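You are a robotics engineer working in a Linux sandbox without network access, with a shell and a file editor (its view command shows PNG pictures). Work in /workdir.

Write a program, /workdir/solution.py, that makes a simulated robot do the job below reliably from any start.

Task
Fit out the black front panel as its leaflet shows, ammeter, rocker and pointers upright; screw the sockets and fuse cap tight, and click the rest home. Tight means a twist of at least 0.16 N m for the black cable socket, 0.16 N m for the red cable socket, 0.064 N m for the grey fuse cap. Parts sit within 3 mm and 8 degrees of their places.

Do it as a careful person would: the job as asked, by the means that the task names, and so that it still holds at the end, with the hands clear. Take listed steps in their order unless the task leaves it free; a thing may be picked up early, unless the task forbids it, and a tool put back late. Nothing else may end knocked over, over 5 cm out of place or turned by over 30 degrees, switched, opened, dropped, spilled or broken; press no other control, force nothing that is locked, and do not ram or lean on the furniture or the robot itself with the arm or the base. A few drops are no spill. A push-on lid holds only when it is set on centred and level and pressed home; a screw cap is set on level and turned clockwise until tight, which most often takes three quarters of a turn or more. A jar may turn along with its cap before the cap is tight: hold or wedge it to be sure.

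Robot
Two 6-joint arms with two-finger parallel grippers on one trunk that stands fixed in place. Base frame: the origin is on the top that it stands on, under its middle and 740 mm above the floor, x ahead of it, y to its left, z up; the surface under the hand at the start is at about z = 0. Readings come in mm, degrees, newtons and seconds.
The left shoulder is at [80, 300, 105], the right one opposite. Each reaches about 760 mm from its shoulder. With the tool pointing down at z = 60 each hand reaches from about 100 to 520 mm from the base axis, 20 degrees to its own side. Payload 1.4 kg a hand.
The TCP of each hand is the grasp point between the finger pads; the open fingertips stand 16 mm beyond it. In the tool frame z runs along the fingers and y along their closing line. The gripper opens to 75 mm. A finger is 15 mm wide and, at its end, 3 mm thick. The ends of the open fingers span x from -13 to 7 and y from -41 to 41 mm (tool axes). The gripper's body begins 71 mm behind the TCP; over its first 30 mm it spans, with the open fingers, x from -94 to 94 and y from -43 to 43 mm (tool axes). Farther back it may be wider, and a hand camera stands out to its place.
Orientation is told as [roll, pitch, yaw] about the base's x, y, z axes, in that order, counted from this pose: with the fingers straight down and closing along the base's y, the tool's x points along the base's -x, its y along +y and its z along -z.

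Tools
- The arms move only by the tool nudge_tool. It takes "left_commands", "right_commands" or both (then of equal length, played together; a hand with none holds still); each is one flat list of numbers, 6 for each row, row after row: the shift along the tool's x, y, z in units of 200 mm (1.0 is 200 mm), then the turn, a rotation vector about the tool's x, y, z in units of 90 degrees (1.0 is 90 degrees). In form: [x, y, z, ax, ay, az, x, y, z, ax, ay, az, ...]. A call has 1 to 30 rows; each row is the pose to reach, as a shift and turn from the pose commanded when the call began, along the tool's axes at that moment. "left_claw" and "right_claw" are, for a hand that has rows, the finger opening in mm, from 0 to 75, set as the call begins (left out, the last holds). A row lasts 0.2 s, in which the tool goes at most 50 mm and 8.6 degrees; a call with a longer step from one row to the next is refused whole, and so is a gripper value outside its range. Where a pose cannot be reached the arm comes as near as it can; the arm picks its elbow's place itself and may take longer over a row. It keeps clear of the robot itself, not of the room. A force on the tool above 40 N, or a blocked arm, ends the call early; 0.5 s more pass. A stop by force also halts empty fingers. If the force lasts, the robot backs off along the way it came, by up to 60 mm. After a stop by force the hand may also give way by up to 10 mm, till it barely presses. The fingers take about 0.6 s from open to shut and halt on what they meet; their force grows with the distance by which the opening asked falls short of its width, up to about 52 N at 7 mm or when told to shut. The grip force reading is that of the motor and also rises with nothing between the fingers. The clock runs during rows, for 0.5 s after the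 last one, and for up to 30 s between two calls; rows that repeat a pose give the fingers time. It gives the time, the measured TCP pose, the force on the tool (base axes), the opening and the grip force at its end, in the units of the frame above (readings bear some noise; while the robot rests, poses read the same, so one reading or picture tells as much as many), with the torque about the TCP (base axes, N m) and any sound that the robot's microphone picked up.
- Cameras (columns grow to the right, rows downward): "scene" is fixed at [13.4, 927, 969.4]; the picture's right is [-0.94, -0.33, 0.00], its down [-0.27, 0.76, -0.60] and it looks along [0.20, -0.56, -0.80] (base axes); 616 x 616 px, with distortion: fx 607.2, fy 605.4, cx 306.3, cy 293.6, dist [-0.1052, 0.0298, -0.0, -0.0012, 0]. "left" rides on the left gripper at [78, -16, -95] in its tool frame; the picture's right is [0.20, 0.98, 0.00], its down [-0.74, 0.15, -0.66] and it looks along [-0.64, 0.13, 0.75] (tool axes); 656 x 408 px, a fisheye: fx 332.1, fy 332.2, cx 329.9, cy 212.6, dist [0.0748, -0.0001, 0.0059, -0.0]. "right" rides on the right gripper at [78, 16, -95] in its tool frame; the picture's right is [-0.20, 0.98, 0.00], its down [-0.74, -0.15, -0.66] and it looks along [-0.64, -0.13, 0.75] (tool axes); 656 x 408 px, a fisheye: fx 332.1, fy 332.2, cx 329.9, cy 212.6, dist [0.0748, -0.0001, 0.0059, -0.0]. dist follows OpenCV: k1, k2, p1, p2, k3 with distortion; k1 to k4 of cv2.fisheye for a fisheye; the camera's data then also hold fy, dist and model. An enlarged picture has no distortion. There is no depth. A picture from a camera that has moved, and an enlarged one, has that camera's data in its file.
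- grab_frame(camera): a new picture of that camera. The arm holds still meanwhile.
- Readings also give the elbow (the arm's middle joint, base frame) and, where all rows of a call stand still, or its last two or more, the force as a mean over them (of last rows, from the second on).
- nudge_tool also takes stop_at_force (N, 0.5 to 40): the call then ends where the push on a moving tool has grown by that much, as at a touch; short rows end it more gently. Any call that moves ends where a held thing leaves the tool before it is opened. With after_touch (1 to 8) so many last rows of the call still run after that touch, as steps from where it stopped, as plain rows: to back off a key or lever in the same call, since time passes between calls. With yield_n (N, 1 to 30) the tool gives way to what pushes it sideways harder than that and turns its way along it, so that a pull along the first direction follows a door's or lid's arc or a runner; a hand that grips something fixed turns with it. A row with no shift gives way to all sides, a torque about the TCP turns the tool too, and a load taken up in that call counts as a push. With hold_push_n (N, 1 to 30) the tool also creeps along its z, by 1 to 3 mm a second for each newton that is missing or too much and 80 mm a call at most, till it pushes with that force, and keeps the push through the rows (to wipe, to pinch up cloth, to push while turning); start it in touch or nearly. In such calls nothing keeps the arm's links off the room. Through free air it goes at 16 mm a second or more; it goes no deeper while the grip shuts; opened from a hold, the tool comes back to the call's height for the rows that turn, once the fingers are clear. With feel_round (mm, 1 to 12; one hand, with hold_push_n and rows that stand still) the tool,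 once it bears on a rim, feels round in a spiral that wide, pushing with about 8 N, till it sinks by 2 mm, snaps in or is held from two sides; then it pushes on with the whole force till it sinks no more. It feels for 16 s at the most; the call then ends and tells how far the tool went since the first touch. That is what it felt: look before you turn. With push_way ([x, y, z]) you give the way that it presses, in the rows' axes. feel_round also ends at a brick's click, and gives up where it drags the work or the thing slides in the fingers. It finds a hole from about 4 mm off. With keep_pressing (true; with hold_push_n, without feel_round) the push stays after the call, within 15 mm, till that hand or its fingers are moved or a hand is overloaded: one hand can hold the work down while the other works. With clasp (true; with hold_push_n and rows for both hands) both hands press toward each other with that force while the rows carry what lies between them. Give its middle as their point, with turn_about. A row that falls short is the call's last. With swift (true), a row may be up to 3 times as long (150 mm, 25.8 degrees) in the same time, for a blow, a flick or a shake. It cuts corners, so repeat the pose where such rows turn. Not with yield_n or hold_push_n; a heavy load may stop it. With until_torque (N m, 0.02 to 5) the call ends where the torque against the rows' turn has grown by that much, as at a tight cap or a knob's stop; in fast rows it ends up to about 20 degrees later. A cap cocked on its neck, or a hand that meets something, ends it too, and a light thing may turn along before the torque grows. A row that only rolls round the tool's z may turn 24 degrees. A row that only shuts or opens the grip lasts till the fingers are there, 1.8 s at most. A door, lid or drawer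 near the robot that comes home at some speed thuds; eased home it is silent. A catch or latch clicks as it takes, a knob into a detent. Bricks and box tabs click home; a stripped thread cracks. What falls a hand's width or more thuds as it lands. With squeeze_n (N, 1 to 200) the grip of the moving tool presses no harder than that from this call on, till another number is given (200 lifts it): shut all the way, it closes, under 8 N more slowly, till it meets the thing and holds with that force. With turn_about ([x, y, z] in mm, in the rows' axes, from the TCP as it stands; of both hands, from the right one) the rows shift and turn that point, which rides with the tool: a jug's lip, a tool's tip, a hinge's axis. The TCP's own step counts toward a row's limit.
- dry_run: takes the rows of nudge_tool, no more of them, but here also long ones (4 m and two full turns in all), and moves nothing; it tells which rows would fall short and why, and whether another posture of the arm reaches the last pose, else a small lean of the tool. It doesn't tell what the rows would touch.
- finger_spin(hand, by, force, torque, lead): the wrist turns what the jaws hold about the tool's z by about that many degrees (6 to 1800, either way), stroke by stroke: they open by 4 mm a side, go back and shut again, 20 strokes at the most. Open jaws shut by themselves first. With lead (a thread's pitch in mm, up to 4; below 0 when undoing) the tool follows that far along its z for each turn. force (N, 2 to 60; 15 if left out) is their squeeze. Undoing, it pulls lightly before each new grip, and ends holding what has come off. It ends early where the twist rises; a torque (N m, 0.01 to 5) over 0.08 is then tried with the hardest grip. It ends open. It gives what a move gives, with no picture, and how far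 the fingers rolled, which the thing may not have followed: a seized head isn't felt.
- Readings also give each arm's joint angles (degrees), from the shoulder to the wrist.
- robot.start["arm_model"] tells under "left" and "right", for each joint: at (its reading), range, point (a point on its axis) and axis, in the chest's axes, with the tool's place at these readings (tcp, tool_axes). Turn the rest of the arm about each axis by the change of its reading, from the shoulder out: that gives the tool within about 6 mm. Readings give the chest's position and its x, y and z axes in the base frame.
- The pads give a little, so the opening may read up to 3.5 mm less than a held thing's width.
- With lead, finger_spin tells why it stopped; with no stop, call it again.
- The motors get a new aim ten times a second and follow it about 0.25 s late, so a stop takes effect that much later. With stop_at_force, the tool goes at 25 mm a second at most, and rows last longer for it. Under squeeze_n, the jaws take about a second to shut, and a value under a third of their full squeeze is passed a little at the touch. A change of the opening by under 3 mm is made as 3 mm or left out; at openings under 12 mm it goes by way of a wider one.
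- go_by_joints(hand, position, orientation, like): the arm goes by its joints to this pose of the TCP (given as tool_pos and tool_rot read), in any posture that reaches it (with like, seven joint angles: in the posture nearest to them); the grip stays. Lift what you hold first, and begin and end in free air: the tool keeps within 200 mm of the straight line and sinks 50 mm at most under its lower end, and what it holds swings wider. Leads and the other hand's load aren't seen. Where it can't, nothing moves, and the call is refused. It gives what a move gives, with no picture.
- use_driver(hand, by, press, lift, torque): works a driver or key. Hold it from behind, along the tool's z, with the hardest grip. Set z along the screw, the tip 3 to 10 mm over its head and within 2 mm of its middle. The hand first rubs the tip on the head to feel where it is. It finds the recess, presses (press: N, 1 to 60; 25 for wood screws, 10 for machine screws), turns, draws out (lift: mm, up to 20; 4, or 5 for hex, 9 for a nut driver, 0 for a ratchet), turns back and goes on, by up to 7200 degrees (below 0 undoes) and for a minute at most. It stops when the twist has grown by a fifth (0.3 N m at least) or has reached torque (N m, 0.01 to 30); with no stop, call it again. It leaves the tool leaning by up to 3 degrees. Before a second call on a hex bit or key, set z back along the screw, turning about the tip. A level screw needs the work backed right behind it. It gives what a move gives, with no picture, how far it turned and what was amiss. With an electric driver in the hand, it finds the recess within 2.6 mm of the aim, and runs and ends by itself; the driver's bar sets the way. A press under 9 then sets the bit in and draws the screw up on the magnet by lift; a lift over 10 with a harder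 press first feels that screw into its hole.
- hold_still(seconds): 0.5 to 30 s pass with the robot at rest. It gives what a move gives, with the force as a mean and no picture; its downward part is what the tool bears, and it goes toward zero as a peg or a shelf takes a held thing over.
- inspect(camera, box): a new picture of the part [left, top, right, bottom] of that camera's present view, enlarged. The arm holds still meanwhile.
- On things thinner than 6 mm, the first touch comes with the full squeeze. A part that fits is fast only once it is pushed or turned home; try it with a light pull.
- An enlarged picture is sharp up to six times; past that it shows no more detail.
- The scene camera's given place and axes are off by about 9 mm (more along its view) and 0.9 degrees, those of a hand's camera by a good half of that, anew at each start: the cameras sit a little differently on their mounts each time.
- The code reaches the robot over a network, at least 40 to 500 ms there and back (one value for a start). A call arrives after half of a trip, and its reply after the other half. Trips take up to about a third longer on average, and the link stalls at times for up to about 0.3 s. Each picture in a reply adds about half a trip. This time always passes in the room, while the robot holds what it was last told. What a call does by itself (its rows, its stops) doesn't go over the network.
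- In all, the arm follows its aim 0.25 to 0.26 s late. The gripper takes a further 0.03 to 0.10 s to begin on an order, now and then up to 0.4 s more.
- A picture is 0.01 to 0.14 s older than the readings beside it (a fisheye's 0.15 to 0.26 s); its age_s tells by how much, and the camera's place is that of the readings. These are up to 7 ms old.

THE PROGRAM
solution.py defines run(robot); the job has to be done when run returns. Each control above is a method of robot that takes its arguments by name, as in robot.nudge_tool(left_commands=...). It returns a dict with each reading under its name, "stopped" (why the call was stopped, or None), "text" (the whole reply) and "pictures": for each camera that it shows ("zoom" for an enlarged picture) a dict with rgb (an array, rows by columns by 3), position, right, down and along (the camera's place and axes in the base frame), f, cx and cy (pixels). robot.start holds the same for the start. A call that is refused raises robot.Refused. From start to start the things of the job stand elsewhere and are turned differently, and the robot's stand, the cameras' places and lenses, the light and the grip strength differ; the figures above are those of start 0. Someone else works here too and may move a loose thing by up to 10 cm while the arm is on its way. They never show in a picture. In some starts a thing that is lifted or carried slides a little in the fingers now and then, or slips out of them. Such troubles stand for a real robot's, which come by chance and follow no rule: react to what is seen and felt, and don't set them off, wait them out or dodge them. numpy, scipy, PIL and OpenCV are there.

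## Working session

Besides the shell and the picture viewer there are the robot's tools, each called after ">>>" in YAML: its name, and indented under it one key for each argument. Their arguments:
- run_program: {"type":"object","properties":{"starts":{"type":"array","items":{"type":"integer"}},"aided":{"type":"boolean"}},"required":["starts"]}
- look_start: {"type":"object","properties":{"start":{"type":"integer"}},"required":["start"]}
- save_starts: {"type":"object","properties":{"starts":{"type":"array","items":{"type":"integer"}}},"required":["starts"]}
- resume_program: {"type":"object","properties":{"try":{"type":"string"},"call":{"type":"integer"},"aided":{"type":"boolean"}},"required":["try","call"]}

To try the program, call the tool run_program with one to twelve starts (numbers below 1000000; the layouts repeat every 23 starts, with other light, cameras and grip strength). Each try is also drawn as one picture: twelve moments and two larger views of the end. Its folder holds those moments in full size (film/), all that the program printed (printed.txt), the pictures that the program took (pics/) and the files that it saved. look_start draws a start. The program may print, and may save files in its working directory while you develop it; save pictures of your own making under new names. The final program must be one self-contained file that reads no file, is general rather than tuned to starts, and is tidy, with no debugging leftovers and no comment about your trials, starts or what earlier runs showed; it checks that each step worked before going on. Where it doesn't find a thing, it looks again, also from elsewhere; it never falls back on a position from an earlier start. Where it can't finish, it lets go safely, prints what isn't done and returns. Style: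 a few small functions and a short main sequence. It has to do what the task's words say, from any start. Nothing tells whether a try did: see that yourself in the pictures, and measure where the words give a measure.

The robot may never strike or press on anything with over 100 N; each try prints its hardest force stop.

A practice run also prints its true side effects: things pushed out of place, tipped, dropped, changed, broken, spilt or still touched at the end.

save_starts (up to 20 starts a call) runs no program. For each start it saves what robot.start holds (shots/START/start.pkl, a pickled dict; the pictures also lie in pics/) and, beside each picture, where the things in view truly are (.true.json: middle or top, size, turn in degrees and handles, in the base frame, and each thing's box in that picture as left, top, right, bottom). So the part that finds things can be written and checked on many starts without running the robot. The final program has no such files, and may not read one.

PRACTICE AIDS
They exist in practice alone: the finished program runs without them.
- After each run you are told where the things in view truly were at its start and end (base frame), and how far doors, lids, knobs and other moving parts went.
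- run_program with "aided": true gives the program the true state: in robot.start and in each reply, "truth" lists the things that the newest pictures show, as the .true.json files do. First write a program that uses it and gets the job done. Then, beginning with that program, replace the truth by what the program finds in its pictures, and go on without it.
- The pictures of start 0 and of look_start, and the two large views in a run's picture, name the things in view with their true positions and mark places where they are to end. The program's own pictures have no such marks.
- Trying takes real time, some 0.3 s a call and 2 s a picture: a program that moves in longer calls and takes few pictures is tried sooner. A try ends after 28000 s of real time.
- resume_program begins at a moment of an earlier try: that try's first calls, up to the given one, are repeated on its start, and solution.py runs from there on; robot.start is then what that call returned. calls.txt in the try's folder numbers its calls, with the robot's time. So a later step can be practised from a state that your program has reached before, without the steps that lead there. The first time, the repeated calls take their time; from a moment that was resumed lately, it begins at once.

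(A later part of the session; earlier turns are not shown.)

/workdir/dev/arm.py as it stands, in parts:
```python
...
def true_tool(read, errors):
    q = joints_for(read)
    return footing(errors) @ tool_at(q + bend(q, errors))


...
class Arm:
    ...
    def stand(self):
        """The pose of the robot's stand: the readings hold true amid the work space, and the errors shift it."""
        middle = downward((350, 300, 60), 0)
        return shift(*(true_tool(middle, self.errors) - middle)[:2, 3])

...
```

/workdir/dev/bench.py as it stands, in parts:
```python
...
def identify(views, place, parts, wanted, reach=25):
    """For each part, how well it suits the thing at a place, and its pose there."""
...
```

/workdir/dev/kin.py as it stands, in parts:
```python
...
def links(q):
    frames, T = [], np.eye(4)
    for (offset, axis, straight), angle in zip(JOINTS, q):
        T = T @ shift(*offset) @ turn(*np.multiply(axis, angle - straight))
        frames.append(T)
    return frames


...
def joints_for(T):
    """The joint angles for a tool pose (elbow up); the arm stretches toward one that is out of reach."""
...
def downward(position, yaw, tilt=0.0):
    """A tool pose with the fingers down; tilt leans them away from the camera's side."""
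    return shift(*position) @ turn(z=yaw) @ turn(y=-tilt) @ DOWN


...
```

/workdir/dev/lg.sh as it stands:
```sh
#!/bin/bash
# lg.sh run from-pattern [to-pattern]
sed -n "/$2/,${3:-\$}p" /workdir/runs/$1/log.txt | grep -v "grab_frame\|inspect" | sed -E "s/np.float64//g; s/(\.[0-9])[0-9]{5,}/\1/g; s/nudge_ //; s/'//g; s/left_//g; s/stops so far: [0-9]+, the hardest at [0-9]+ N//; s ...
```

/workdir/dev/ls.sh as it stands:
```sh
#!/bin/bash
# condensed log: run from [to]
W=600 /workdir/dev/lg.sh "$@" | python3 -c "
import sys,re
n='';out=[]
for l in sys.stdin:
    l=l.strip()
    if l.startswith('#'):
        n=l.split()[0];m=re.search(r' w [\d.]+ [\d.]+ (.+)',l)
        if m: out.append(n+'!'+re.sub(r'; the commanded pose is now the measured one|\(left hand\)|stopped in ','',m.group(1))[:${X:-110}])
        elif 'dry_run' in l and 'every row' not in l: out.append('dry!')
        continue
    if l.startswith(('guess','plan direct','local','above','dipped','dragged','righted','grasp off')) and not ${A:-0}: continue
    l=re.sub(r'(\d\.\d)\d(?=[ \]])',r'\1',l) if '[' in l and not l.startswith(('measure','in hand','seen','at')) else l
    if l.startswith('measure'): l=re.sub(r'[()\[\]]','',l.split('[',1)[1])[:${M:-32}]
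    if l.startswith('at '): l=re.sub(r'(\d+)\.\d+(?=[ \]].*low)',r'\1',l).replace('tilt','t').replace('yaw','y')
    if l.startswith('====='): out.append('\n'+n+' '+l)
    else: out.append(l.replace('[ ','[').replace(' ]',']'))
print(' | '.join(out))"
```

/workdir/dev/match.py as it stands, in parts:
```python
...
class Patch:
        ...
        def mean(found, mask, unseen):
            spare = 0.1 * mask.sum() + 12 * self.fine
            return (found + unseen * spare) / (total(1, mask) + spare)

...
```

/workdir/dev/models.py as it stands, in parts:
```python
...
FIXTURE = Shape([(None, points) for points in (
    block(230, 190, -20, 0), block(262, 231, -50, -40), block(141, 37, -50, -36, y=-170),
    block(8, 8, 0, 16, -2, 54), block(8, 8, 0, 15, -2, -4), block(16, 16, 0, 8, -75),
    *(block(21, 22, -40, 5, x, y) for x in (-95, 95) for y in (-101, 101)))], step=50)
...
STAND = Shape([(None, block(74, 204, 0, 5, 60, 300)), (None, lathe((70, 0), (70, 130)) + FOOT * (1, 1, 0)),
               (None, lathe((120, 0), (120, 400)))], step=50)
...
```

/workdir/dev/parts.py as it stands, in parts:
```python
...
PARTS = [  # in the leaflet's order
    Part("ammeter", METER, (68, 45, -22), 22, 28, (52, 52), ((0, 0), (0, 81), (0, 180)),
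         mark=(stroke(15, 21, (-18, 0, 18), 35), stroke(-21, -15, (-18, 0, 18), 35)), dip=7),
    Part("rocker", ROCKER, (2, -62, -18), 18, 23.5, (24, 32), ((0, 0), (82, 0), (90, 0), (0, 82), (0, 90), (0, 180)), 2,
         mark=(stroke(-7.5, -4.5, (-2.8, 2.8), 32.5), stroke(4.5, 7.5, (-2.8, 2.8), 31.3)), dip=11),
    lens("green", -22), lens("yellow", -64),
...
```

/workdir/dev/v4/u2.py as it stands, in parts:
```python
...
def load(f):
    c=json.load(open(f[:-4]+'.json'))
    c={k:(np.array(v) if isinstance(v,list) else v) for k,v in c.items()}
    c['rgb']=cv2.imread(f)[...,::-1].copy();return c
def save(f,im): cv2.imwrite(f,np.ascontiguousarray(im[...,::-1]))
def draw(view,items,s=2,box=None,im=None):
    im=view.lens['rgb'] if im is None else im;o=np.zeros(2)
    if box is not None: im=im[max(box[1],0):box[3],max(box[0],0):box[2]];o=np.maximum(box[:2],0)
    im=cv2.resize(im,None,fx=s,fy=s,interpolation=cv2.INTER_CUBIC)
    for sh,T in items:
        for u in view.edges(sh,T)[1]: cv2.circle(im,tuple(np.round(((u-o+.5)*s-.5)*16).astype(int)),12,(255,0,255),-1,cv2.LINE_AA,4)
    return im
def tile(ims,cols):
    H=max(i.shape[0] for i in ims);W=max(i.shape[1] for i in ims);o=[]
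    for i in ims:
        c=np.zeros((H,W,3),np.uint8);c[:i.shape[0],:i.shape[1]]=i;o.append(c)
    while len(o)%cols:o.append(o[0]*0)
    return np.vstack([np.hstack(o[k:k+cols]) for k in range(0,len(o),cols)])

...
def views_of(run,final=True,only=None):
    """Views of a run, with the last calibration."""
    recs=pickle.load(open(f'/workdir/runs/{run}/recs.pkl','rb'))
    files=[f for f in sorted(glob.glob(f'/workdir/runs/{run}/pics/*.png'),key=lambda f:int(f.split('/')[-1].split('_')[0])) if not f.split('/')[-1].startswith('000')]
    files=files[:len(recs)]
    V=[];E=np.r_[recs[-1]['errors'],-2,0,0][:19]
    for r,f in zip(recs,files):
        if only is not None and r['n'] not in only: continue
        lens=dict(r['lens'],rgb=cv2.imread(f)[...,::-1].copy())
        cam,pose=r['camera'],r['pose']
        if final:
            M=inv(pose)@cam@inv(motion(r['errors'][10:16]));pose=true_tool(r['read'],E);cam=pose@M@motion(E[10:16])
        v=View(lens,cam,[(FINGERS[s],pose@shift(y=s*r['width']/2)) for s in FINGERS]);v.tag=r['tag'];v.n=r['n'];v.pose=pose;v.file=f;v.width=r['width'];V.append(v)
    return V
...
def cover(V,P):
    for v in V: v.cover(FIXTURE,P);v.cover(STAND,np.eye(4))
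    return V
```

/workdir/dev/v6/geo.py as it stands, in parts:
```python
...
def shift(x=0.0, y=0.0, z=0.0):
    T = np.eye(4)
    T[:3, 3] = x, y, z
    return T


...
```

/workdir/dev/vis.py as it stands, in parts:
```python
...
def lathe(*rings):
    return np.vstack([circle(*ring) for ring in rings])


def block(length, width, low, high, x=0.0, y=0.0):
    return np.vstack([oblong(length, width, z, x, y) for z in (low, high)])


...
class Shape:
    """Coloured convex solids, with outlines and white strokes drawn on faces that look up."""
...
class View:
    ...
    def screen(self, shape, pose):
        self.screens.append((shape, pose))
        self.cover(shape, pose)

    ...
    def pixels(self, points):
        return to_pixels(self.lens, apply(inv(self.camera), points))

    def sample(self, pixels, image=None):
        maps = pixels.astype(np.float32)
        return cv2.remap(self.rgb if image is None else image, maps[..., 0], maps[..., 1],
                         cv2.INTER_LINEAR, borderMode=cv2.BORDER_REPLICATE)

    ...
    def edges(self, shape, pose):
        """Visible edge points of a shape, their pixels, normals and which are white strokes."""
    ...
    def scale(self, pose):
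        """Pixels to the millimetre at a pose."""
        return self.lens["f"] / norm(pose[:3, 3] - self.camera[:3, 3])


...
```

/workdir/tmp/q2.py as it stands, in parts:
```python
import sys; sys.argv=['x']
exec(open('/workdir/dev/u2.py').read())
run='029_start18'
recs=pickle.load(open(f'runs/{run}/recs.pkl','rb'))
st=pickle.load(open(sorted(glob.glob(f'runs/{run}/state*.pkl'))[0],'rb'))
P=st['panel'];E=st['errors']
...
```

View /workdir/tmp/o.png

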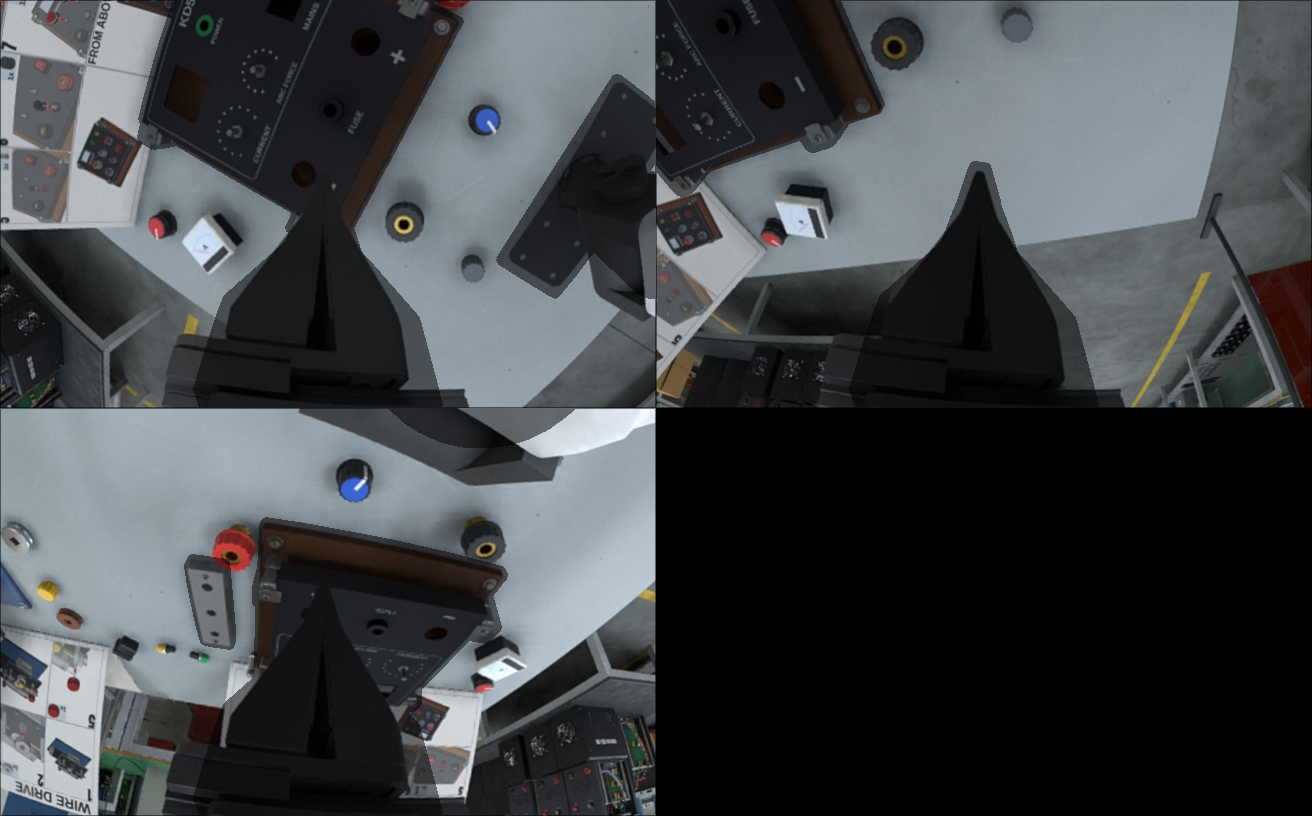

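```bash
cd /workdir; cat > tmp/q3.py <<'E'
import sys; sys.argv=['x']
exec(open('/workdir/dev/u2.py').read())
run='029_start18'
recs=pickle.load(open(f'runs/{run}/recs.pkl','rb'))
st=pickle.load(open(sorted(glob.glob(f'runs/{run}/state*.pkl'))[0],'rb'))
P=st['panel'];E=st['errors']
middle=downward((350,300,60),0);stand=shift(*(true_tool(middle,E)-middle)[:2,3])
V=views_of(run,final=False,only=list(range(17,35)))
for v in V: v.cover(STAND,stand); v.screen(FIXTURE,P)
place=np.array([120,428,12.])
for v in V:
    rings = v.pixels(place + lathe((12, 0), (40, 0)))[None]
    print(v.n, v.scale(shift(*place)) * (v.sample(rings, v.clear).mean() - 0.3))
for s,p,T in identify(V,place,PARTS,None): print(p.name,round(s,2),p.middle(T))
UP=Shape([(None,block(70,70,0,264))],step=6)
FO=Shape([(None,block(245,60,-30,90,122))],step=6)
ims=[]
for r in ('029_start18','029_start0','029_start1'):
  recs=pickle.load(open(f'runs/{r}/recs.pkl','rb'))
  ns=[x['n'] for x in recs if 'dist' in x['lens']][8:17]
  for v in views_of(r,final=False,only=ns):
    rec=[x for x in recs if x['n']==v.n][0]
    q=joints_for(rec['read']);F=links(q)
    v.screens=[]
    if len(v.edges(UP,stand@F[1])[0])>10:
        im=draw(v,[(UP,stand@F[1]),(FO,stand@F[2])],1);cv2.putText(im,f'{r} {v.n} {np.round(q)}',(5,400),0,.5,(255,255,0),1);ims.append(im)
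save('tmp/o.png',tile(ims[:6],2))
E
python3 tmp/q3.py
```

```text
18 -0.31775522816065827
20 -0.2474399453572146
22 -0.2616236114875223
24 -0.2559497516692499
26 0.688614400064693
28 -0.3622644257733273
30 -0.33851898171511113
32 0.8182032956242634
34 0.8272578475148319
ammeter 0.06 [ 80.35 417.01  17.3 ]
rocker 0.07 [123.56 415.07  16.52]
rocker 0.05 [126.93 416.58  11.71]
yellow lens 0.05 [116.69 405.31   7.84]
black socket 0.02 [ 99.1  406.71  16.3 ]
fuse 0.08 [114.24 416.62  19.  ]
fuse cap 0.06 [132.29 412.51   9.7 ]
```

View /workdir/tmp/o.png

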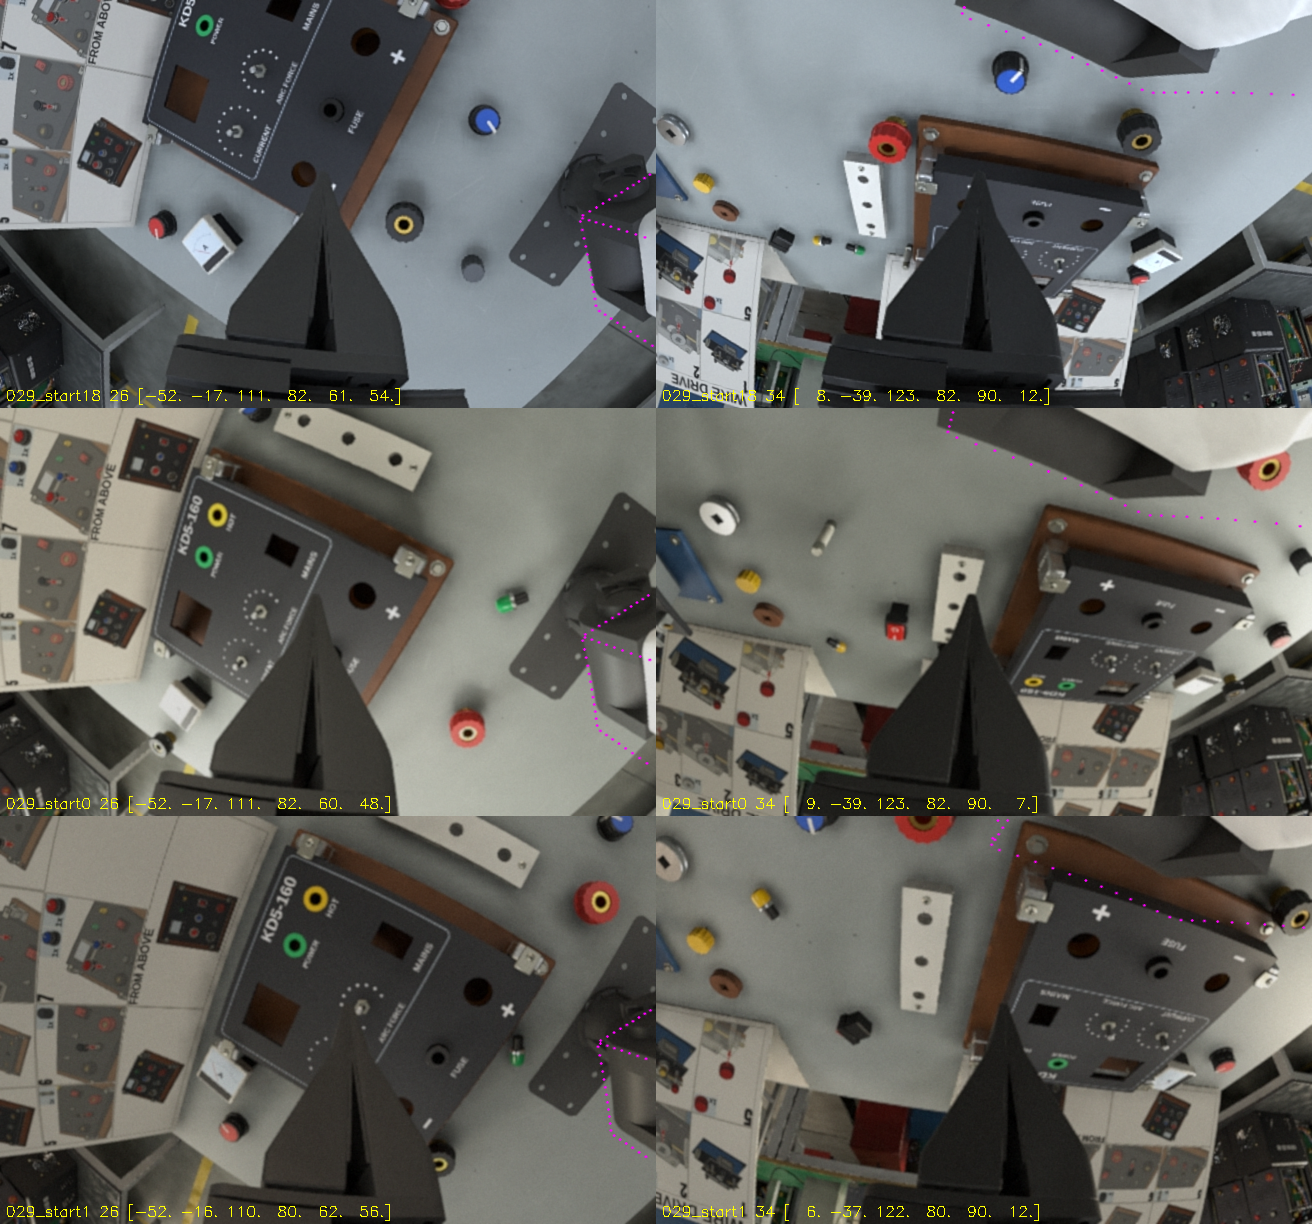

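```bash
cd /workdir; cat dev/e16.py; for s in 13; do M=40 dev/ls.sh 029_start$s "===== rocker" "/===== fuse$/" | cut -c1-3800; done
```

```text
DROP = [False]; RNG = [None]
import traceback
def job(bench, parts):
    for part in parts:
        note('=====', part.name); keep(bench); w = Fitting(bench, part)
        try:
            if DROP[0] and RNG[0].random() < 0.6:
                try:
                    w.take(); p = apply(bench.panel, (RNG[0].uniform(-100, 100), RNG[0].uniform(-80, 80), RNG[0].uniform(60, 90)))
                    bench.arm.travel(downward(p, heading(p - FOOT))); bench.arm.grip(bench.arm.width + 15); bench.arm.grip(0); note('DROPPED', p)
                except Mishap as m: note('MISHAP', m)
                w.recover()
            ok = w.complete()
            note('DONE' if ok else 'FAILED', part.name, w.misses)
            if ok and part.mark: w.sits()
        except Exception: note('CRASH', traceback.format_exc()[-700:].replace('\n', ' ')); ok = False; bench.arm.grip(60)
        if not ok: bench.loose.remove(part)
def run(robot):
    a = truths(robot)['ammeter']['centre'][:2] if 'ammeter' in truths(robot) else (0, 0); DROP[0] = any(norm(np.subtract(a, b)) < 2 for b in [[459.0, 660.0], [462.0, 580.0], [391.0, 502.0], [315.0, 441.0], [406.0, 647.0], [356.0, 640.0]]); RNG[0] = np.random.default_rng(int(a[0] + a[1]))
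    robot = Spy(robot); arm = Arm(robot)
    panel = find_panel(arm); note('PANEL', six(panel), arm.errors)
    bench = Bench(arm, panel); bench.survey(); keep(bench)
    job(bench, list(PARTS))
    arm.travel(downward(FOOT + (240, 0, 70), 0), left_claw=75)

 ===== rocker | rocker 0.29 rocker 0.25 rocker 0.19 | at [79 -142 -38] low -0.39 t -0.01 y 55.36 0.41 | plan 57.3 24.1 lean 100.0 tilt 9.5 pad [0.0 8. 23.4] open 36.1 detour | shows 0.88 | confirm [1.1 -1.2 -0.7] [-0.6 -0.9 0.9] 0.3 0.52 | in hand [0.46 -1.19 -0.41 -2.2 0.95 -1.29] 0.58 lean 97.81 pad [-1.01 7.74 24.91] | DROPPED [332.3 389.1 128.1] | rocker 0.17 rocker 0.1 rocker 0.09 | leaflet [138. 18. -50. 0. 0. 2.] | rocker 0.3 rocker 0.13 rocker 0.12 | at [-19 -78 16] low 49.63 t -1.0 y -179.84 0.3 | plan 48.0 6.8 lean 145.0 tilt -34.0 pad [-0. 0. 23.5] open 46.0 detour | shows 0.92 | confirm [-0.2 0.9 0.0] [0.1 -1.4 0.] 0.2 0.3 | MISHAP the rocker is not in the hand | rocker 0.29 rocker 0.14 rocker 0.13 | at [-19 -77 16] low 50.01 t -1.0 y -178.88 0.32 | plan 49.3 6.2 lean 150.0 tilt -28.2 pad [0. -0. 23.5] open 46.0 detour | shows 0.92 | confirm [3.7 1.8 -0.0] [-0.1 -0.0 0.7] 0.3 0.27 | MISHAP the rocker is not in the hand | rocker 0.26 rocker 0.14 rocker 0.13 | rocker 0.14 rocker 0.11 rocker 0.1 | rocker 0.2 rocker 0.09 rocker 0.09 | leaflet [138. 18. -50. 0. 0. 2.] | rocker 0.29 rocker 0.13 rocker 0.13 | at [-19 -78 16] low 49.93 t -1.0 y -179.73 0.31 | plan 49.5 6.4 lean 150.0 tilt -30.2 pad [-0. -0. 23.5] open 46.0 detour | shows 0.92 | confirm [3.1 2.5 -0.0] [-0.5 -0.2 -0.2] 0.2 0.34 | MISHAP the rocker is not in the hand | rocker 0.26 rocker 0.14 rocker 0.13 | rocker 0.22 rocker 0.13 rocker 0.11 | rocker 0.2 rocker 0.09 rocker 0.09 | leaflet [138. 18. -50. 0. 0. 2.] | rocker 0.3 rocker 0.13 rocker 0.13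 | at [-19 -78 16] low 49.73 t -1.0 y -179.8 0.3 | plan 48.4 8.0 lean 135.0 tilt -44.1 pad [-0. -0. 23.5] open 46.0 detour | shows 0.92 | confirm [0.5 -0.2 0.0] [-0.2 -1.2 0.1] 0.2 0.26 | MISHAP the rocker is not in the hand | rocker 0.25 rocker 0.12 rocker 0.12 | rocker 0.22 rocker 0.13 rocker 0.11 | rocker 0.2 rocker 0.09 rocker 0.08 | leaflet [138. 18. -50. 0. 0. 2.] | rocker 0.3 rocker 0.13 rocker 0.13 | at [-19 -78 16] low 49.63 t -1.0 y -179.78 0.3 | plan 50.9 10.1 lean -140.0 tilt 39.0 pad [-0. -0. 23.5] open 46.0 detour | shows 0.92 | confirm [12.2 -5.2 -0.0] [-0.2 0.3 -0.1] 0.1 0.26 | MISHAP the rocker is not where it was | rocker 0.3 rocker 0.14 rocker 0.13 | at [-19 -77 16] low 50.06 t -1.0 y -179.33 0.31 | plan 49.4 6.3 lean 150.0 tilt -28.8 pad [0. 0. 23.5] open 46.0 detour | shows 0.92 | confirm [3.7 1.4 -0.0] [-0.3 -0.0 0.2] 0.2 0.34 | MISHAP the rocker is not in the hand | rocker 0.26 rocker 0.14 rocker 0.13 | rocker 0.22 rocker 0.13 rocker 0.11 | rocker 0.2 rocker 0.09 rocker 0.09 | leaflet [138. 18. -50. 0. 0. 2.] | rocker 0.3 rocker 0.13 rocker 0.13 | at [-19 -78 16] low 50.03 t -1.0 y -179.77 0.3 | plan 48.2 7.4 lean 140.0 tilt -39.4 pad [0. 0. 23.5] open 46.0 detour | shows 0.92 | confirm [0.7 -0.3 0.0] [-2.0 -1.4 0.1] 0.2 0.36 | MISHAP the rocker is not in the hand | rocker 0.26 rocker 0.12 rocker 0.12 | rocker 0.13 rocker 0.11 rocker 0.1 | rocker 0.2 rocker 0.09 rocker 0.09 | leaflet [138. 18. -50. 0. 0. 2.] | rocker 0.3 rocker 0.13 rocker 0.13 | rocker 0.15 rocker 0.14 rocker 0.13 | rocker 0.18 rocker 0.08 rocker 0.08 | leaflet [138. 18. -50. 0. 0. 2.] | rocker 0.29 rocker 0.16 rocker 0.15 | rocker 0.13 rocker 0.11 rocker 0.1 | rocker 0.18 rocker 0.08 rocker 0.07 | leaflet [138. 18. -50. 0. 0. 2.] | rocker 0.25 rocker 0.23 rocker 0.22 | rocker 0.28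 rocker 0.16 rocker 0.15 | rocker 0.18 rocker 0.08 rocker 0.07 | MISHAP the rocker is not to be found | FAILED rocker 9 | 
#424 ===== green lens | green lens 0.46 yellow lens 0.18 green l | at [-169 -64 -43] low -0.99 t -0.1 y -85.62 0.53 | plan 9.0 7.0 lean 85.0 tilt -10.4 pad [0. -0. 23.5] open 29.7 direct | shows 1.0 | confirm [-1.5 0.3 -0.3] [0.3 0.0 0.0] 0.4 0.6 | in hand [-0.17 0.88 -1.49 -0.86 0.32 -0.02] 0.77 lean 85.32 pad [-0.1 -1.26 25.34] | DROPPED [371.8 468.9 134.3] |  | leaflet [138. 18. -50. 0. 0. 2.] |  |  |  | leaflet [138. 18. -50. 0. 0. 2.] | green lens 0.17 | green lens 0.09 | leaflet [138. 18. -50. 0. 0. 2.] | green lens 0.18 |  | MISHAP the green lens is not to be found | FAILED green lens 2 | 
#539 ===== yellow lens | yellow lens 0.41 fuse cap 0.19 fuse 0.11 | at [-156 69 -42] low -0.66 t -0.1 y -123.73 0.67 | plan 25.2 10.2 lean 110.0 tilt 14.5 pad [0. -0. 23.5] open 23.7 detour | shows 1.0 | confirm [0.7 -0.7 0.3] [0.1 -0.1 0.0] 0.4 0.66 | in hand [1.26 5.77 -6.23 11.94 -0.31 6.21] 0.69 lean 110.35 pad [-0.33 0.06 27.98] | DROPPED [314.2 468.6 134.8] |  | black socket 0.55 red socket 0.21 yellow | leaflet [138. 18. -50. 0. 0. 2.] | yellow lens 0.38 yellow lens 0.2 fuse 0. | at [-270 -25 -35] low -0.29 t 1.0 y 4.9 0.65 | dry! | dry! | dry! | dry! | MISHAP there is no room to take the yellow lens | yellow lens 0.36 yellow lens 0.23 fuse 0 | at [-271 -24 -35.] low 0.02 t 1.0 y 4.48 0.61 | dry! | dry! | MISHAP there is no room to take the yellow lens | yellow lens 0.35 yellow lens 0.23 fuse c | at [-272 -24 -34] low 0.09 t 1.0 y -0.39 0.59 | dry! | dry! | MISHAP there is no room to take the yellow lens | yellow lens 0.35 yellow lens 0.23 fuse 0 | at [-272 -24 -35] low -0.02 t 1.0 y -5.21 0.62 | dry! | dry! | MISHAP there is no room to take the yellow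 lens | yellow lens 0.35 yellow lens 0.23 fuse 0 | at [-272 -24 -35.] low 0.03 t 1.0 y 6.27 0.59 | dry! | dry! | MISHAP there is no room to take the yellow lens | yellow lens 0.36 yellow lens 0.23 fuse 0 | at [-272 -24 -35] low -0.0 t 1.0 y 6.14 0.6 | dry! | dry! | MISHAP there is no room to take the yellow lens | yellow lens 0.35 yellow lens 0.23 fuse 0 | at [-272 -23 -34] low 0.08 t 1.0 y 7.37 0.59 | dry! | dry! | MISHAP there is no room to take the yellow lens | yellow lens 0.36 yellow lens 0.23 fuse c | at [-272 -24 -34] low 0.15 t 1.0 y -0.78 0.59 | dry! | dry! | MISHAP there is no room to take the yellow lens | yellow lens 0.36 yellow lens 0.24 fuse 0 | at [-272 -24 -34] low 0.1 t 1.0 y 0.36 0.58 | dry! | dry! | dry! | dry! | dry! | dry! | dry! | MISHAP there is no room to take the yellow lens | yellow lens 0.35 yellow lens 0.23 fuse 0 | at [-272 -24 -34] low 0.1 t 1.0 y -6.96 0.59 | dry! | dry! | MISHAP there is no room to take the yellow lens | yellow lens 0.34 yellow lens 0.22 fuse c | at [-272 -24 -34] low 0.09 t 1.0 y 0.12 0.58 | dry! | dry! | MISHAP there is no room to take the yellow lens | yellow lens 0.36 yellow lens 0.23 fuse c | at [-272 -24 -35] low 0.02 t 1.0 y -5.0 0.62 | dry! | dry! | MISHAP there is no room to take the yellow lens | yellow lens 0.35 yellow lens 0.23 fuse 0 | at [-272 -24 -34] low 0.09 t 1.0 y 0.04 0.6 | dry! | dry! | MISHAP there is no room to take the yellow lens | yellow lens 0.37 yellow lens 0.23 fuse 0 | at [-271 -24 -35] low -0.04 t 1.0 y -5.29 0.61 | dry! | dry! | dry! | dry! | dry! | dry! | dry! | MISHAP there is no room to take the yellow lens | FAILED yellow lens 15 | 
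#727 ===== black socket | black socket 0.62 black socket 0.25 red  | at [-113 181 -33] low -0.33 t 1.0 y 1.4 0.45 | plan 3.4 2.5 lean 0.0 tilt 0.8 pad [-0. 0. 24.] open 47.4 direct | shows 1.0 | confirm [-11.1 5.6 0.0] [0.0 0.0 0.3] 0.0 0.01 | MISHAP the black socket is not where it was | black socket 0.02 black socket 0.01 blac | leaflet [138. 18. -50. 0. 0. 2.] | black socket 0.6 black socket 0.22 black | at [-140 270 -33] low -0.17 t 1.0 y 4.34 0.45 | plan 3.8 2.9 lean 0.0 tilt 0.0 pad [0. 0. 24.] open 47.3 direct | shows 1.0 | confirm [1.6 -1.6 0.6] [0.3 -0.0 0.3] 0.5 0.41 | in hand [-3.21 -0.34 -0.17 -0.39 0.66 18.57] 0.39 lean 0.76 pad [1.01 -1.19 23.82] | in hand [-0.23 0.5 0.24 1.45 0.1 0.43] 0.47 lean 0.57 pad [1.18 -1.1 23.61] | wiggled 150 [2.6 -0.9 -9.8 -1.0 -1.4 -0.5] | sunk 150 [1.4 0.6 -12.2 -0.0 -0.4 -0.9] | eased 150 [0.9 0.7 -11.7 -0.0 -0.1 -0.8] | arc 29 | stroke 27 0.1 [0.2 -0.9 2.9 0.3 -0.4 0.0] | stroke 27 0.0 [0.9 -1. 0.8 0.6 -0.1 -1.0] | stroke 27 0.0 [-0.3 -1.0 1.3 -0.0 -0.1 -0.6] | stroke 9 0.3 [0.2 0.2 1.8 0. 0.5 -2.7] | snug 0.0 0.29 | snug 1.5 0.3 | snug 3.0 0.28 | snug 4.5 0.29 | snug 6.0 0.45 | DONE black socket 1 | 
#843 ===== red socket | red socket 0.46 red socket 0.19 red sock | at [-206 -182 -33] low -0.34 t 1.0 y -1.09 0.46 | plan 3.5 2.6 lean 0.0 tilt 1.0 pad [0. -0. 24.] open 47.4 direct | shows 1.0 | confirm [-0.4 -0.5 -0.0] [-0.1 -0.1 1.6] 0.4 0.45 | in hand [1.19 0.57 0.57 1.94 0.32 0.36] 0.47 lean 1.93 pad [-1.32 0.25 23.37] | DROPPED [408.7 409.7 129.7] |  | leaflet [138. 18. -50. 0. 0. 2.] | red socket 0.34 red socket 0.17 red sock | at [54 -86 15] low 49.18 t -1.0 y 178.07 0.55 | plan 50.2 8.5 lean -145.0 tilt 35.0 pad [-0. -0. 24.] open 50.2 detour | shows 0.66 | confirm [-1.5 0.8 -0.1] [0.3 -0.5 0.7] 0.4 0.52 | in hand [0.03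 1.5 1.08 0.81 -0.17 0.25] 0.45 lean -144.74 pad [-0.57 -0.84 22.16] | down off [0.2 -1.6 0.7 0.2 0.5 0.1] at [105.4 550.7 18.1] -0.09 | red socket 0.4 red socket 0.14 red socke | at [-248 154 -31] low 0.1 t -0.08 y -160.72 0.36 | plan 25.0 7.1 lean 60.0 tilt -34.5 pad [-0. 0. 24.] open 50.3 detour | shows 1.0 | confirm [-1.0 -0.4 0.2] [0.1 -0.2 0.] 0.5 0.48 | in hand [-0.85 1.63 -2.65 1.34 1.18 -0.5] 0.55 lean 61.18 pad [1.25 -0.98 27.2] | down off [-5.1 2.8 1.6 -0.5 -1.7 0.5] at [105.4 550.7 16.5] 1.0 | red socket 0.49 red socket 0.2 red socke | at [-250 152 -33] low -0.1 t 1.0 y -0.83 0.43 | plan 3.4 2.5 lean 0.0 tilt 0.4 pad [-0. -0. 24.] open 47.4 direct | shows 1.0 | confirm [-0.6 0.9 0.2] [0.2 0.1 -0.2] 0.4 0.43 | in hand [0.1 -1.35 1.14 -0.11 -1.31 0.1] 0.44 lean 1.0 pad [0.25 1.47 22.2] | in hand [0.1 -0.44 0.8 -0.2 0.64 -0.11] 0.5 lean 0.7 pad [-0.09 1.83 21.41] | wiggled 150 [1.2 0.0 -4.4 -0.0 -1.1 0.3] | sunk 150 [-1.1 1.0 -10.5 0.3 -0.2 -0.3] | sunk 150 [-1.1 0.8 -11.1 0.5 0.0 -0.5] | eased 150 [-0.9 0.1 -10.8 0.4 0.1 -0.4] | arc 29 | stroke 3 0.8 [3.1 0.2 -4.8 -0.4 -0.2 -4.9] | DONE red socket 1 | 
#991 ===== fuse
```

```bash
cd /workdir; cat dev/plan.py
```

```text
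# ---------------------------------------------------------------- room for the hand

PAD = 12.0  # the point of the pads that takes a part lies this far beyond the TCP


def skin(*solids, step):
    """Points all over the faces of convex solids."""
    points = [weights @ solid[face] for solid in solids for face in ConvexHull(solid).simplices
              for n in [int(np.ptp(solid[face], axis=0).max() / step) + 1]
              for weights in [np.array([(i, j, n - i - j) for i in range(n + 1)
                                        for j in range(n + 1 - i)]) / n]]
    points = np.vstack(points)
    return points[np.unique((points / step * 1.5).round(), axis=0, return_index=True)[1]]


FINGER_SKIN = np.vstack([FINGERS[1].corners] + [
    skin(points, step=step) for (_, points), step in zip(FINGERS[1].solids, (3, 6, 9, 12))])
BODY_SKIN = skin(block(112, 92, -135, -68, -42), block(36, 40, -122, -84, 78, -17),
                 block(60, 30, -130, -95, 35, -17), step=14)
WRIST_SKIN = skin(block(150, 76, -40, 92, 40), step=25)


def hand_points(T, q, opening):
    """Points all over the hand; those away from the fingertips are lowered, for a margin."""
    finger = FINGER_SKIN + (0, opening / 2, 0)
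    hand = np.vstack([finger, finger * (1, -1, 1), BODY_SKIN])
    hand = apply(T, hand) - np.outer(ramp(hand[:, 2], 0, -50), (0, 0, 5))
    return np.vstack([hand, apply(links(q)[3], WRIST_SKIN)])


class Relief:
    """The heights of all that stands on the table, save one part, tightly and with room to spare."""

    CORNER = np.array([-200, -300])

    def __init__(self, bench, part):
        self.offsets = bench.arm.errors[:6]
        things = [(FIXTURE, bench.panel), (STAND, bench.arm.stand)]
        things += [(p.shape, bench.seat(p)) for p in PARTS if p not in bench.loose]
        things += [(p.shape, pose) for p, pose in bench.places.items() if p is not part]
        solids = [apply(pose, points) for shape, pose in things for _, points in shape.solids]
        cells = np.moveaxis(np.mgrid[:1100, :1300, :1], 0, -1)[:, :, 0] + (*self.CORNER, 0)
        heights = np.float32(leaflet_heights(cells, bench.panel, bench.leaflet))
        self.tight = cv2.dilate(self.add(heights, solids), np.ones((3, 3)))
        clutter = [lathe((40, 0), (40, 18)) + place for place in bench.things]
        self.roomy = cv2.dilate(self.add(heights, clutter), np.ones((13, 13)))

    def add(self, heights, solids):
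        drawn = np.zeros_like(heights)
        for points in sorted(solids, key=lambda points: points[:, 2].max()):
            outline = cv2.convexHull(np.int32(points[:, 1::-1] - self.CORNER[::-1] + 0.5))
            cv2.fillConvexPoly(drawn, outline, points[:, 2].max())
        return np.maximum(heights, drawn, out=heights)

    def cells(self, points):
        return tuple(np.clip(points[:, :2] - self.CORNER + 0.5, 0, 1099).astype(int).T)

    def cost(self, T, opening):
        """How awkward a tool pose is; infinite where the hand cannot be."""
        q = joints_for(T)
        slack, room = slack_of(q - self.offsets), own_room(q - self.offsets, opening)
        if slack < 2.5 or room < -2:
            return np.inf
        points = hand_points(T, q, opening)
        cells = self.cells(points)
        if (points[:, 2] - self.tight[cells]).min() < 0.5:
            return np.inf
        crowded = np.mean(points[:, 2] < self.roomy[cells] + 3)
        return 30 * crowded ** 0.5 + max(16 - room, 0) ** 2 / 30 + 15 / slack + 25 / (q[2] - 14)

    def clear_spots(self, panel):
        """The four roomiest places on the panel's part of the table, in easy reach."""
        spots = np.array([apply(panel, (x, y, -PANEL_TOP))
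                          for x in range(-280, 111, 15) for y in range(-300, 201, 15)])
        out = norm(spots[:, :2] - FOOT[:2], axis=1)
        spots = spots[(spots[:, 0] > 100) & (out > 180) & (out < 400) & (norm(spots, axis=1) > 190)]
        room = cv2.distanceTransform(np.uint8(self.roomy == 0), cv2.DIST_L2, 3)[self.cells(spots)]
        for _ in range(4):
            spot, most = spots[room.argmax()], room.max()
            room[norm(spots - spot, axis=1) < 70] = 0
            if most > 24:
                yield spot


# ---------------------------------------------------------------- choosing the way of a part


@dataclass(eq=False)
class Grasp:
    tool: np.ndarray     # the tool's pose on the table
    held: np.ndarray     # the part's pose in the tool, once the fingers have squared it
    opening: float
    cost: float


def hover(T):
    return shift(z=20) @ T @ shift(z=-25)


def hold(height, spin=0, lean=0):
    """A part's pose in the tool, with the pads on its axis at a height."""
    return inv(downward((0, 0, height), spin, lean) @ shift(z=-PAD))


def lean_of(held):
    """How far a held part's foot points toward the camera's side."""
    return heading(-held[[2, 0], 2])


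def swung(held, angle):
    """A hold after the part has swung between the pads."""
    return shift(z=PAD) @ turn(y=angle) @ shift(z=-PAD) @ held


def tipped(angle, tilt):
    """A tilt that lifts the side that lies in the direction of an angle."""
    return turn(z=angle) @ turn(y=-tilt) @ turn(z=-angle)


def folding(part, wall, held):
    """The tool's poses that put a slim part's foot under the panel's edge, rise and end on the panel's side."""
    lean, length = lean_of(held), apply(inv(held), (0, 0, PAD))[2]
    tilt = max(lean - 88, -12)
    out, drop = length * np.sin(np.radians(lean - tilt)), length * np.cos(np.radians(lean - tilt))
    low, high = min(20 + drop, 45), max(length + 14, 42)
    stages = ((out + 10, low, tilt), (out - 7.5, low, tilt), (0.7 * out, high, 0),
              (7, high - 1, 3 * (part.widths[0] - 12)))
    return [wall @ downward((out, 0, up), 0, tilt) @ shift(z=-PAD) for out, up, tilt in stages]


class Plan:
    """The ways to take one part and bring it home, among all that stands on the table."""

    def __init__(self, bench, part):
        self.arm, self.part, self.panel, self.seat = bench.arm, part, bench.panel, bench.seat(part)
        self.relief, self.known = Relief(bench, part), {}
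        self.skin = skin(*(points for _, points in part.shape.solids), step=3)
        self.spots = list(self.relief.clear_spots(bench.panel))

    def once(self, work, T):
        """The result of some work for a pose, kept for poses that differ only by a symmetry."""
        key = work, (T[:3, 2 * (not self.part.mark):].round(2) + 0).tobytes()
            self.known[key] = work(T)

    def grasps(self, pose, leans, place, skew=0, up=0, roll=0.3):
        """The grasps of the part at a pose by a place on it, leaning from that place's z by given angles.

        With skew the fingers come turned and straighten the part; up takes it that much higher;
        roll limits the slope of their closing line."""
        part, pad = self.part, (pose @ place)[:3, 3]
        skewed = shift(*pad) @ turn(z=skew) @ shift(*-pad) @ pose
        for spin in range(0, 360, 90 if part.square or place[2, 2] < 0.5 else 15):
            for lean in leans if abs((pose @ place @ turn(z=spin))[2, 1]) < roll else ():
                tool = shift(z=up) @ skewed @ place @ inv(hold(0, spin, lean))
                if tool[2, 2] < -0.62:
                    cost, opening = self.room(tool, pose)
                    if cost < np.inf:
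                        cost += 0.3 * abs(skew) + 1.5 * up + 7 * np.arccos(min(-tool[2, 2], 1)) + 15 * abs(tool[2, 1])
                        yield Grasp(tool, inv(tool) @ skewed, opening, cost)

    def room(self, tool, pose):
        """The cost and the opening with which the fingers can get round the part at a pose."""
        x, y, z = apply(inv(tool) @ pose, self.skin).T
        between = (z < 17) & (x < 9) & (x > 0.88 * z - 21)
        width = 2 * abs(y[between]).max(initial=0)
        if width > 70 or z[between].min(initial=16) > 10:
            return np.inf, 0
        best = np.inf, 0
        for spare in (4, 8, 14):
            opening = min(width + spare, 75)
            cost = self.relief.cost(tool, opening) + 24 / spare
            if cost == np.inf:
                break
            best = min(best, (cost, opening))
        return best if best[0] < np.inf and self.relief.cost(hover(tool), best[1]) < np.inf else (np.inf, 0)

    def dock(self, held):
        """The cost of the best way to bring the part home in a hold, and its pose there."""
        part, ways = self.part, []
        for yaw in range(0, 1 if part.mark else 360, 15):
            pose = self.seat @ turn(z=yaw)
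            ways.append((max(self.relief.cost(shift(z=up) @ pose @ inv(held), max(part.widths) + 8)
                             for up in (3, part.travel + 10)), pose))
        return min(ways, key=lambda way: way[0])

    def wall(self, held):
        """The cost and the frame of the best place on the panel's sides for swinging the part down."""
        walls = [self.panel @ upright(x, 95 * side, 90 * side, -PANEL_TOP)
                 for side in (1, -1) for x in range(-60, 61, 30)]
        ways = [(max(self.relief.cost(T, 12) for T in folding(self.part, wall, held)[:3]), wall)
                for wall in walls]
        return min(ways, key=lambda way: way[0])

    def askew(self, held):
        return abs(lean_of(held)) > self.part.lean + 8

    def onward(self, held):
        """The cost of going home from a hold without setting the part down."""
        part = self.part
        off = norm(apply(inv(held), (0, 0, PAD)) - (0, 0, part.grip))
        if off > (5.5 if part.slim else 7) or abs(held[1, 2]) > 0.2:
            return np.inf
        if not self.askew(held):
            return self.dock(held)[0]
        if part.slim and 0 < lean_of(held) < 103:
            return self.wall(held)[0] + self.once(self.onward, hold(part.grip))
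        return np.inf

    def direct(self, pose):
        """The cost and the grasp of each way to fit the part from a pose without setting it down."""
        part = self.part
        leans = range(-part.lean, 1 + (95 if part.slim else part.lean), 5)
        return [(grasp.cost + self.once(self.onward, grasp.held), grasp)
                for grasp in self.grasps(pose, leans, shift(z=part.grip))]

    def prospect(self, pose):
        """The cost still to come for the part lying at a pose."""
        costs = [cost for cost, _ in self.direct(pose)]
        if pose[2, 2] < 0.9 and not self.part.slim:
            grasps = self.grasps(pose, range(-55, 56, 5), shift(z=self.part.grip))
            costs += [20 + grasp.cost for grasp in grasps]
        return min([90, *costs])

    def stopover(self, held):
        """The cost of the best way to set the part down, the tool's pose there and the part's."""
        part, ways = self.part, [(np.inf, None, None)]
        side = max(max(tilt) for tilt in part.rests if max(tilt) < 180)

        def landed(spot, yaw, tilt):
            T = downward((0, 0, 0), heading(spot - FOOT) + yaw, tilt) @ held
            return shift(*spot[:2] - part.middle(T)[:2], -apply(T, part.shape.corners)[:, 2].min()) @ T

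        for rest in (0, side, -side):
            tilt = wrap(lean_of(held) - rest) if abs(held[1, 2]) < 0.7 else 0
            short = np.sign(tilt) * np.clip(abs(tilt) - 33, 0, 12)  # it tips the rest of the way
            for spot, yaw in product(self.spots, range(-120, 121, 30)) if abs(tilt) < 62 else ():
                tool = landed(spot, yaw, tilt - short) @ inv(held)
                cost = self.relief.cost(shift(z=5) @ tool, max(part.widths) + 14) + abs(tilt) / 12 + abs(short) / 3
                cost += 30 * (part.slim and not rest)
                if cost < min(way[0] for way in ways):
                    pose = landed(spot, yaw, tilt)
                    outlook = part.resting(*spot[:2], *plain_rest(part, pose, abs(rest)))
                    ways.append((cost + 5 + self.once(self.prospect, outlook), tool, pose))
        return min(ways, key=lambda way: way[0])

    def detours(self, pose, cramped=False):
        """The cost and the grasp of each way to take the part from a pose and set it down elsewhere."""
        part, lying = self.part, pose[2, 2] < 0.9
        middle = shift(z=part.height / 2)
        places = [(0, shift(z=part.grip)), (6, middle)]
        if lying and part.slim:
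            places += [(10, shift(z=4)), (8, middle @ turn(x=90))]
        skews = (0, -15, 15, -30, 30, -45, 45) if part.square or lying else (0,)
        ups = (0, 4, 8) if part.square or not lying else (0, 2, 4) if cramped else (0,)
        ways = [(extra + grasp.cost, grasp) for (extra, place), skew, up in product(places, skews, ups)
                for grasp in self.grasps(pose, range(-180, 180, 5 if skew == up == 0 else 10), place, skew, up,
                                         0.55 if cramped else 0.3)]
        return [(cost + self.once(self.stopover, grasp.held)[0], grasp)
                for cost, grasp in sorted(ways, key=lambda way: way[0])[:100]]

    def choose(self, pose, doubt):
        """The best grasp of the part at a pose; doubt stirs the ranking, for a new try."""
        stir, ways = np.random.default_rng(doubt), []
        for limit, more in ((22, self.direct), (55, self.detours), (np.inf, lambda T: self.detours(T, True))):
            ways = sorted(ways + more(pose), key=lambda way: way[0] + 2 * doubt * stir.random())
            for cost, grasp in ways:
                if cost < limit and self.arm.can_reach(grasp.opening, hover(grasp.tool), grasp.tool):
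                    note("plan", cost, grasp.cost, "lean", lean_of(grasp.held), "tilt", np.degrees(np.arcsin(-grasp.tool[2, 0])), "pad", apply(inv(grasp.held), (0, 0, PAD)), "open", grasp.opening, "direct" if self.onward(grasp.held) < np.inf else "detour")
                    return grasp
        raise Mishap(f"there is no room to take the {self.part.name}")

    def dip(self, home, held, wish):
        """The direction near a wished one, in the part's frame, in which its foot is tipped up."""
        part, rim = self.part, shift(z=self.part.travel) @ home
        return min(range(45, 360, 90) if part.square else range(0, 360, 30),
                   key=lambda angle: abs(wrap(angle - wish)) / 30 + self.relief.cost(
                       rim @ tipped(angle, part.dip) @ inv(held), max(part.widths)))

    def press(self, doubt):
        """The pose of the shut fingers on top of the part in its seat; doubt passes over the best."""
        top = apply(self.seat, (0, 0, self.part.height))
        poses = [downward(top, heading(top - FOOT) + yaw, lean) @ shift(-1.2 - np.clip(lean / 2, -4, 4), 0, -16)
                 for lean in (0, 5, 10, 15, 20, 25, -10) for yaw in (0, 45, -45, 90, -90)]
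        poses.sort(key=lambda T: 8 * np.arccos(min(-T[2, 2], 1)) + self.relief.cost(shift(z=20) @ T, 0)
                   + 20 / max(slack_of(joints_for(pushing(T, top, (0, 0, -35)))), 0.1))
        return next((T for T in poses[doubt:] if self.arm.can_reach(0, T, pushing(T, top, (0, 0, -35)))), poses[0])

    def arc(self, opening):
        """The tool's poses, clockwise, through the widest turn that it can give the part in its seat."""
        pad = apply(self.seat, (0, 0, self.part.grip + 2))
        poses = [downward(pad, heading(pad - FOOT) - yaw) @ shift(z=-PAD) for yaw in range(-112, 113, 8)]
        arcs = groupby(poses, lambda T: self.relief.cost(T, opening) < np.inf and self.arm.can_reach(opening, T))
        return max((list(arc) for free, arc in arcs if free), key=len, default=poses[-5:])


def plain_rest(part, pose, tilt):
    """The yaw, in steps of 15 degrees, and the tilt of a resting pose like the given one."""
    if tilt == 0:
        return 15 * round(heading(pose[:, 0]) / 15) % 90 * part.square, (0, 0)
    tilt = (tilt, 0) if part.square and abs(pose[2, 1]) > 0.7 else (0, tilt)
    return 15 * round((heading(pose[:, 2]) - heading(turn(*tilt)[:, 2])) / 15) % 360, tilt
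```

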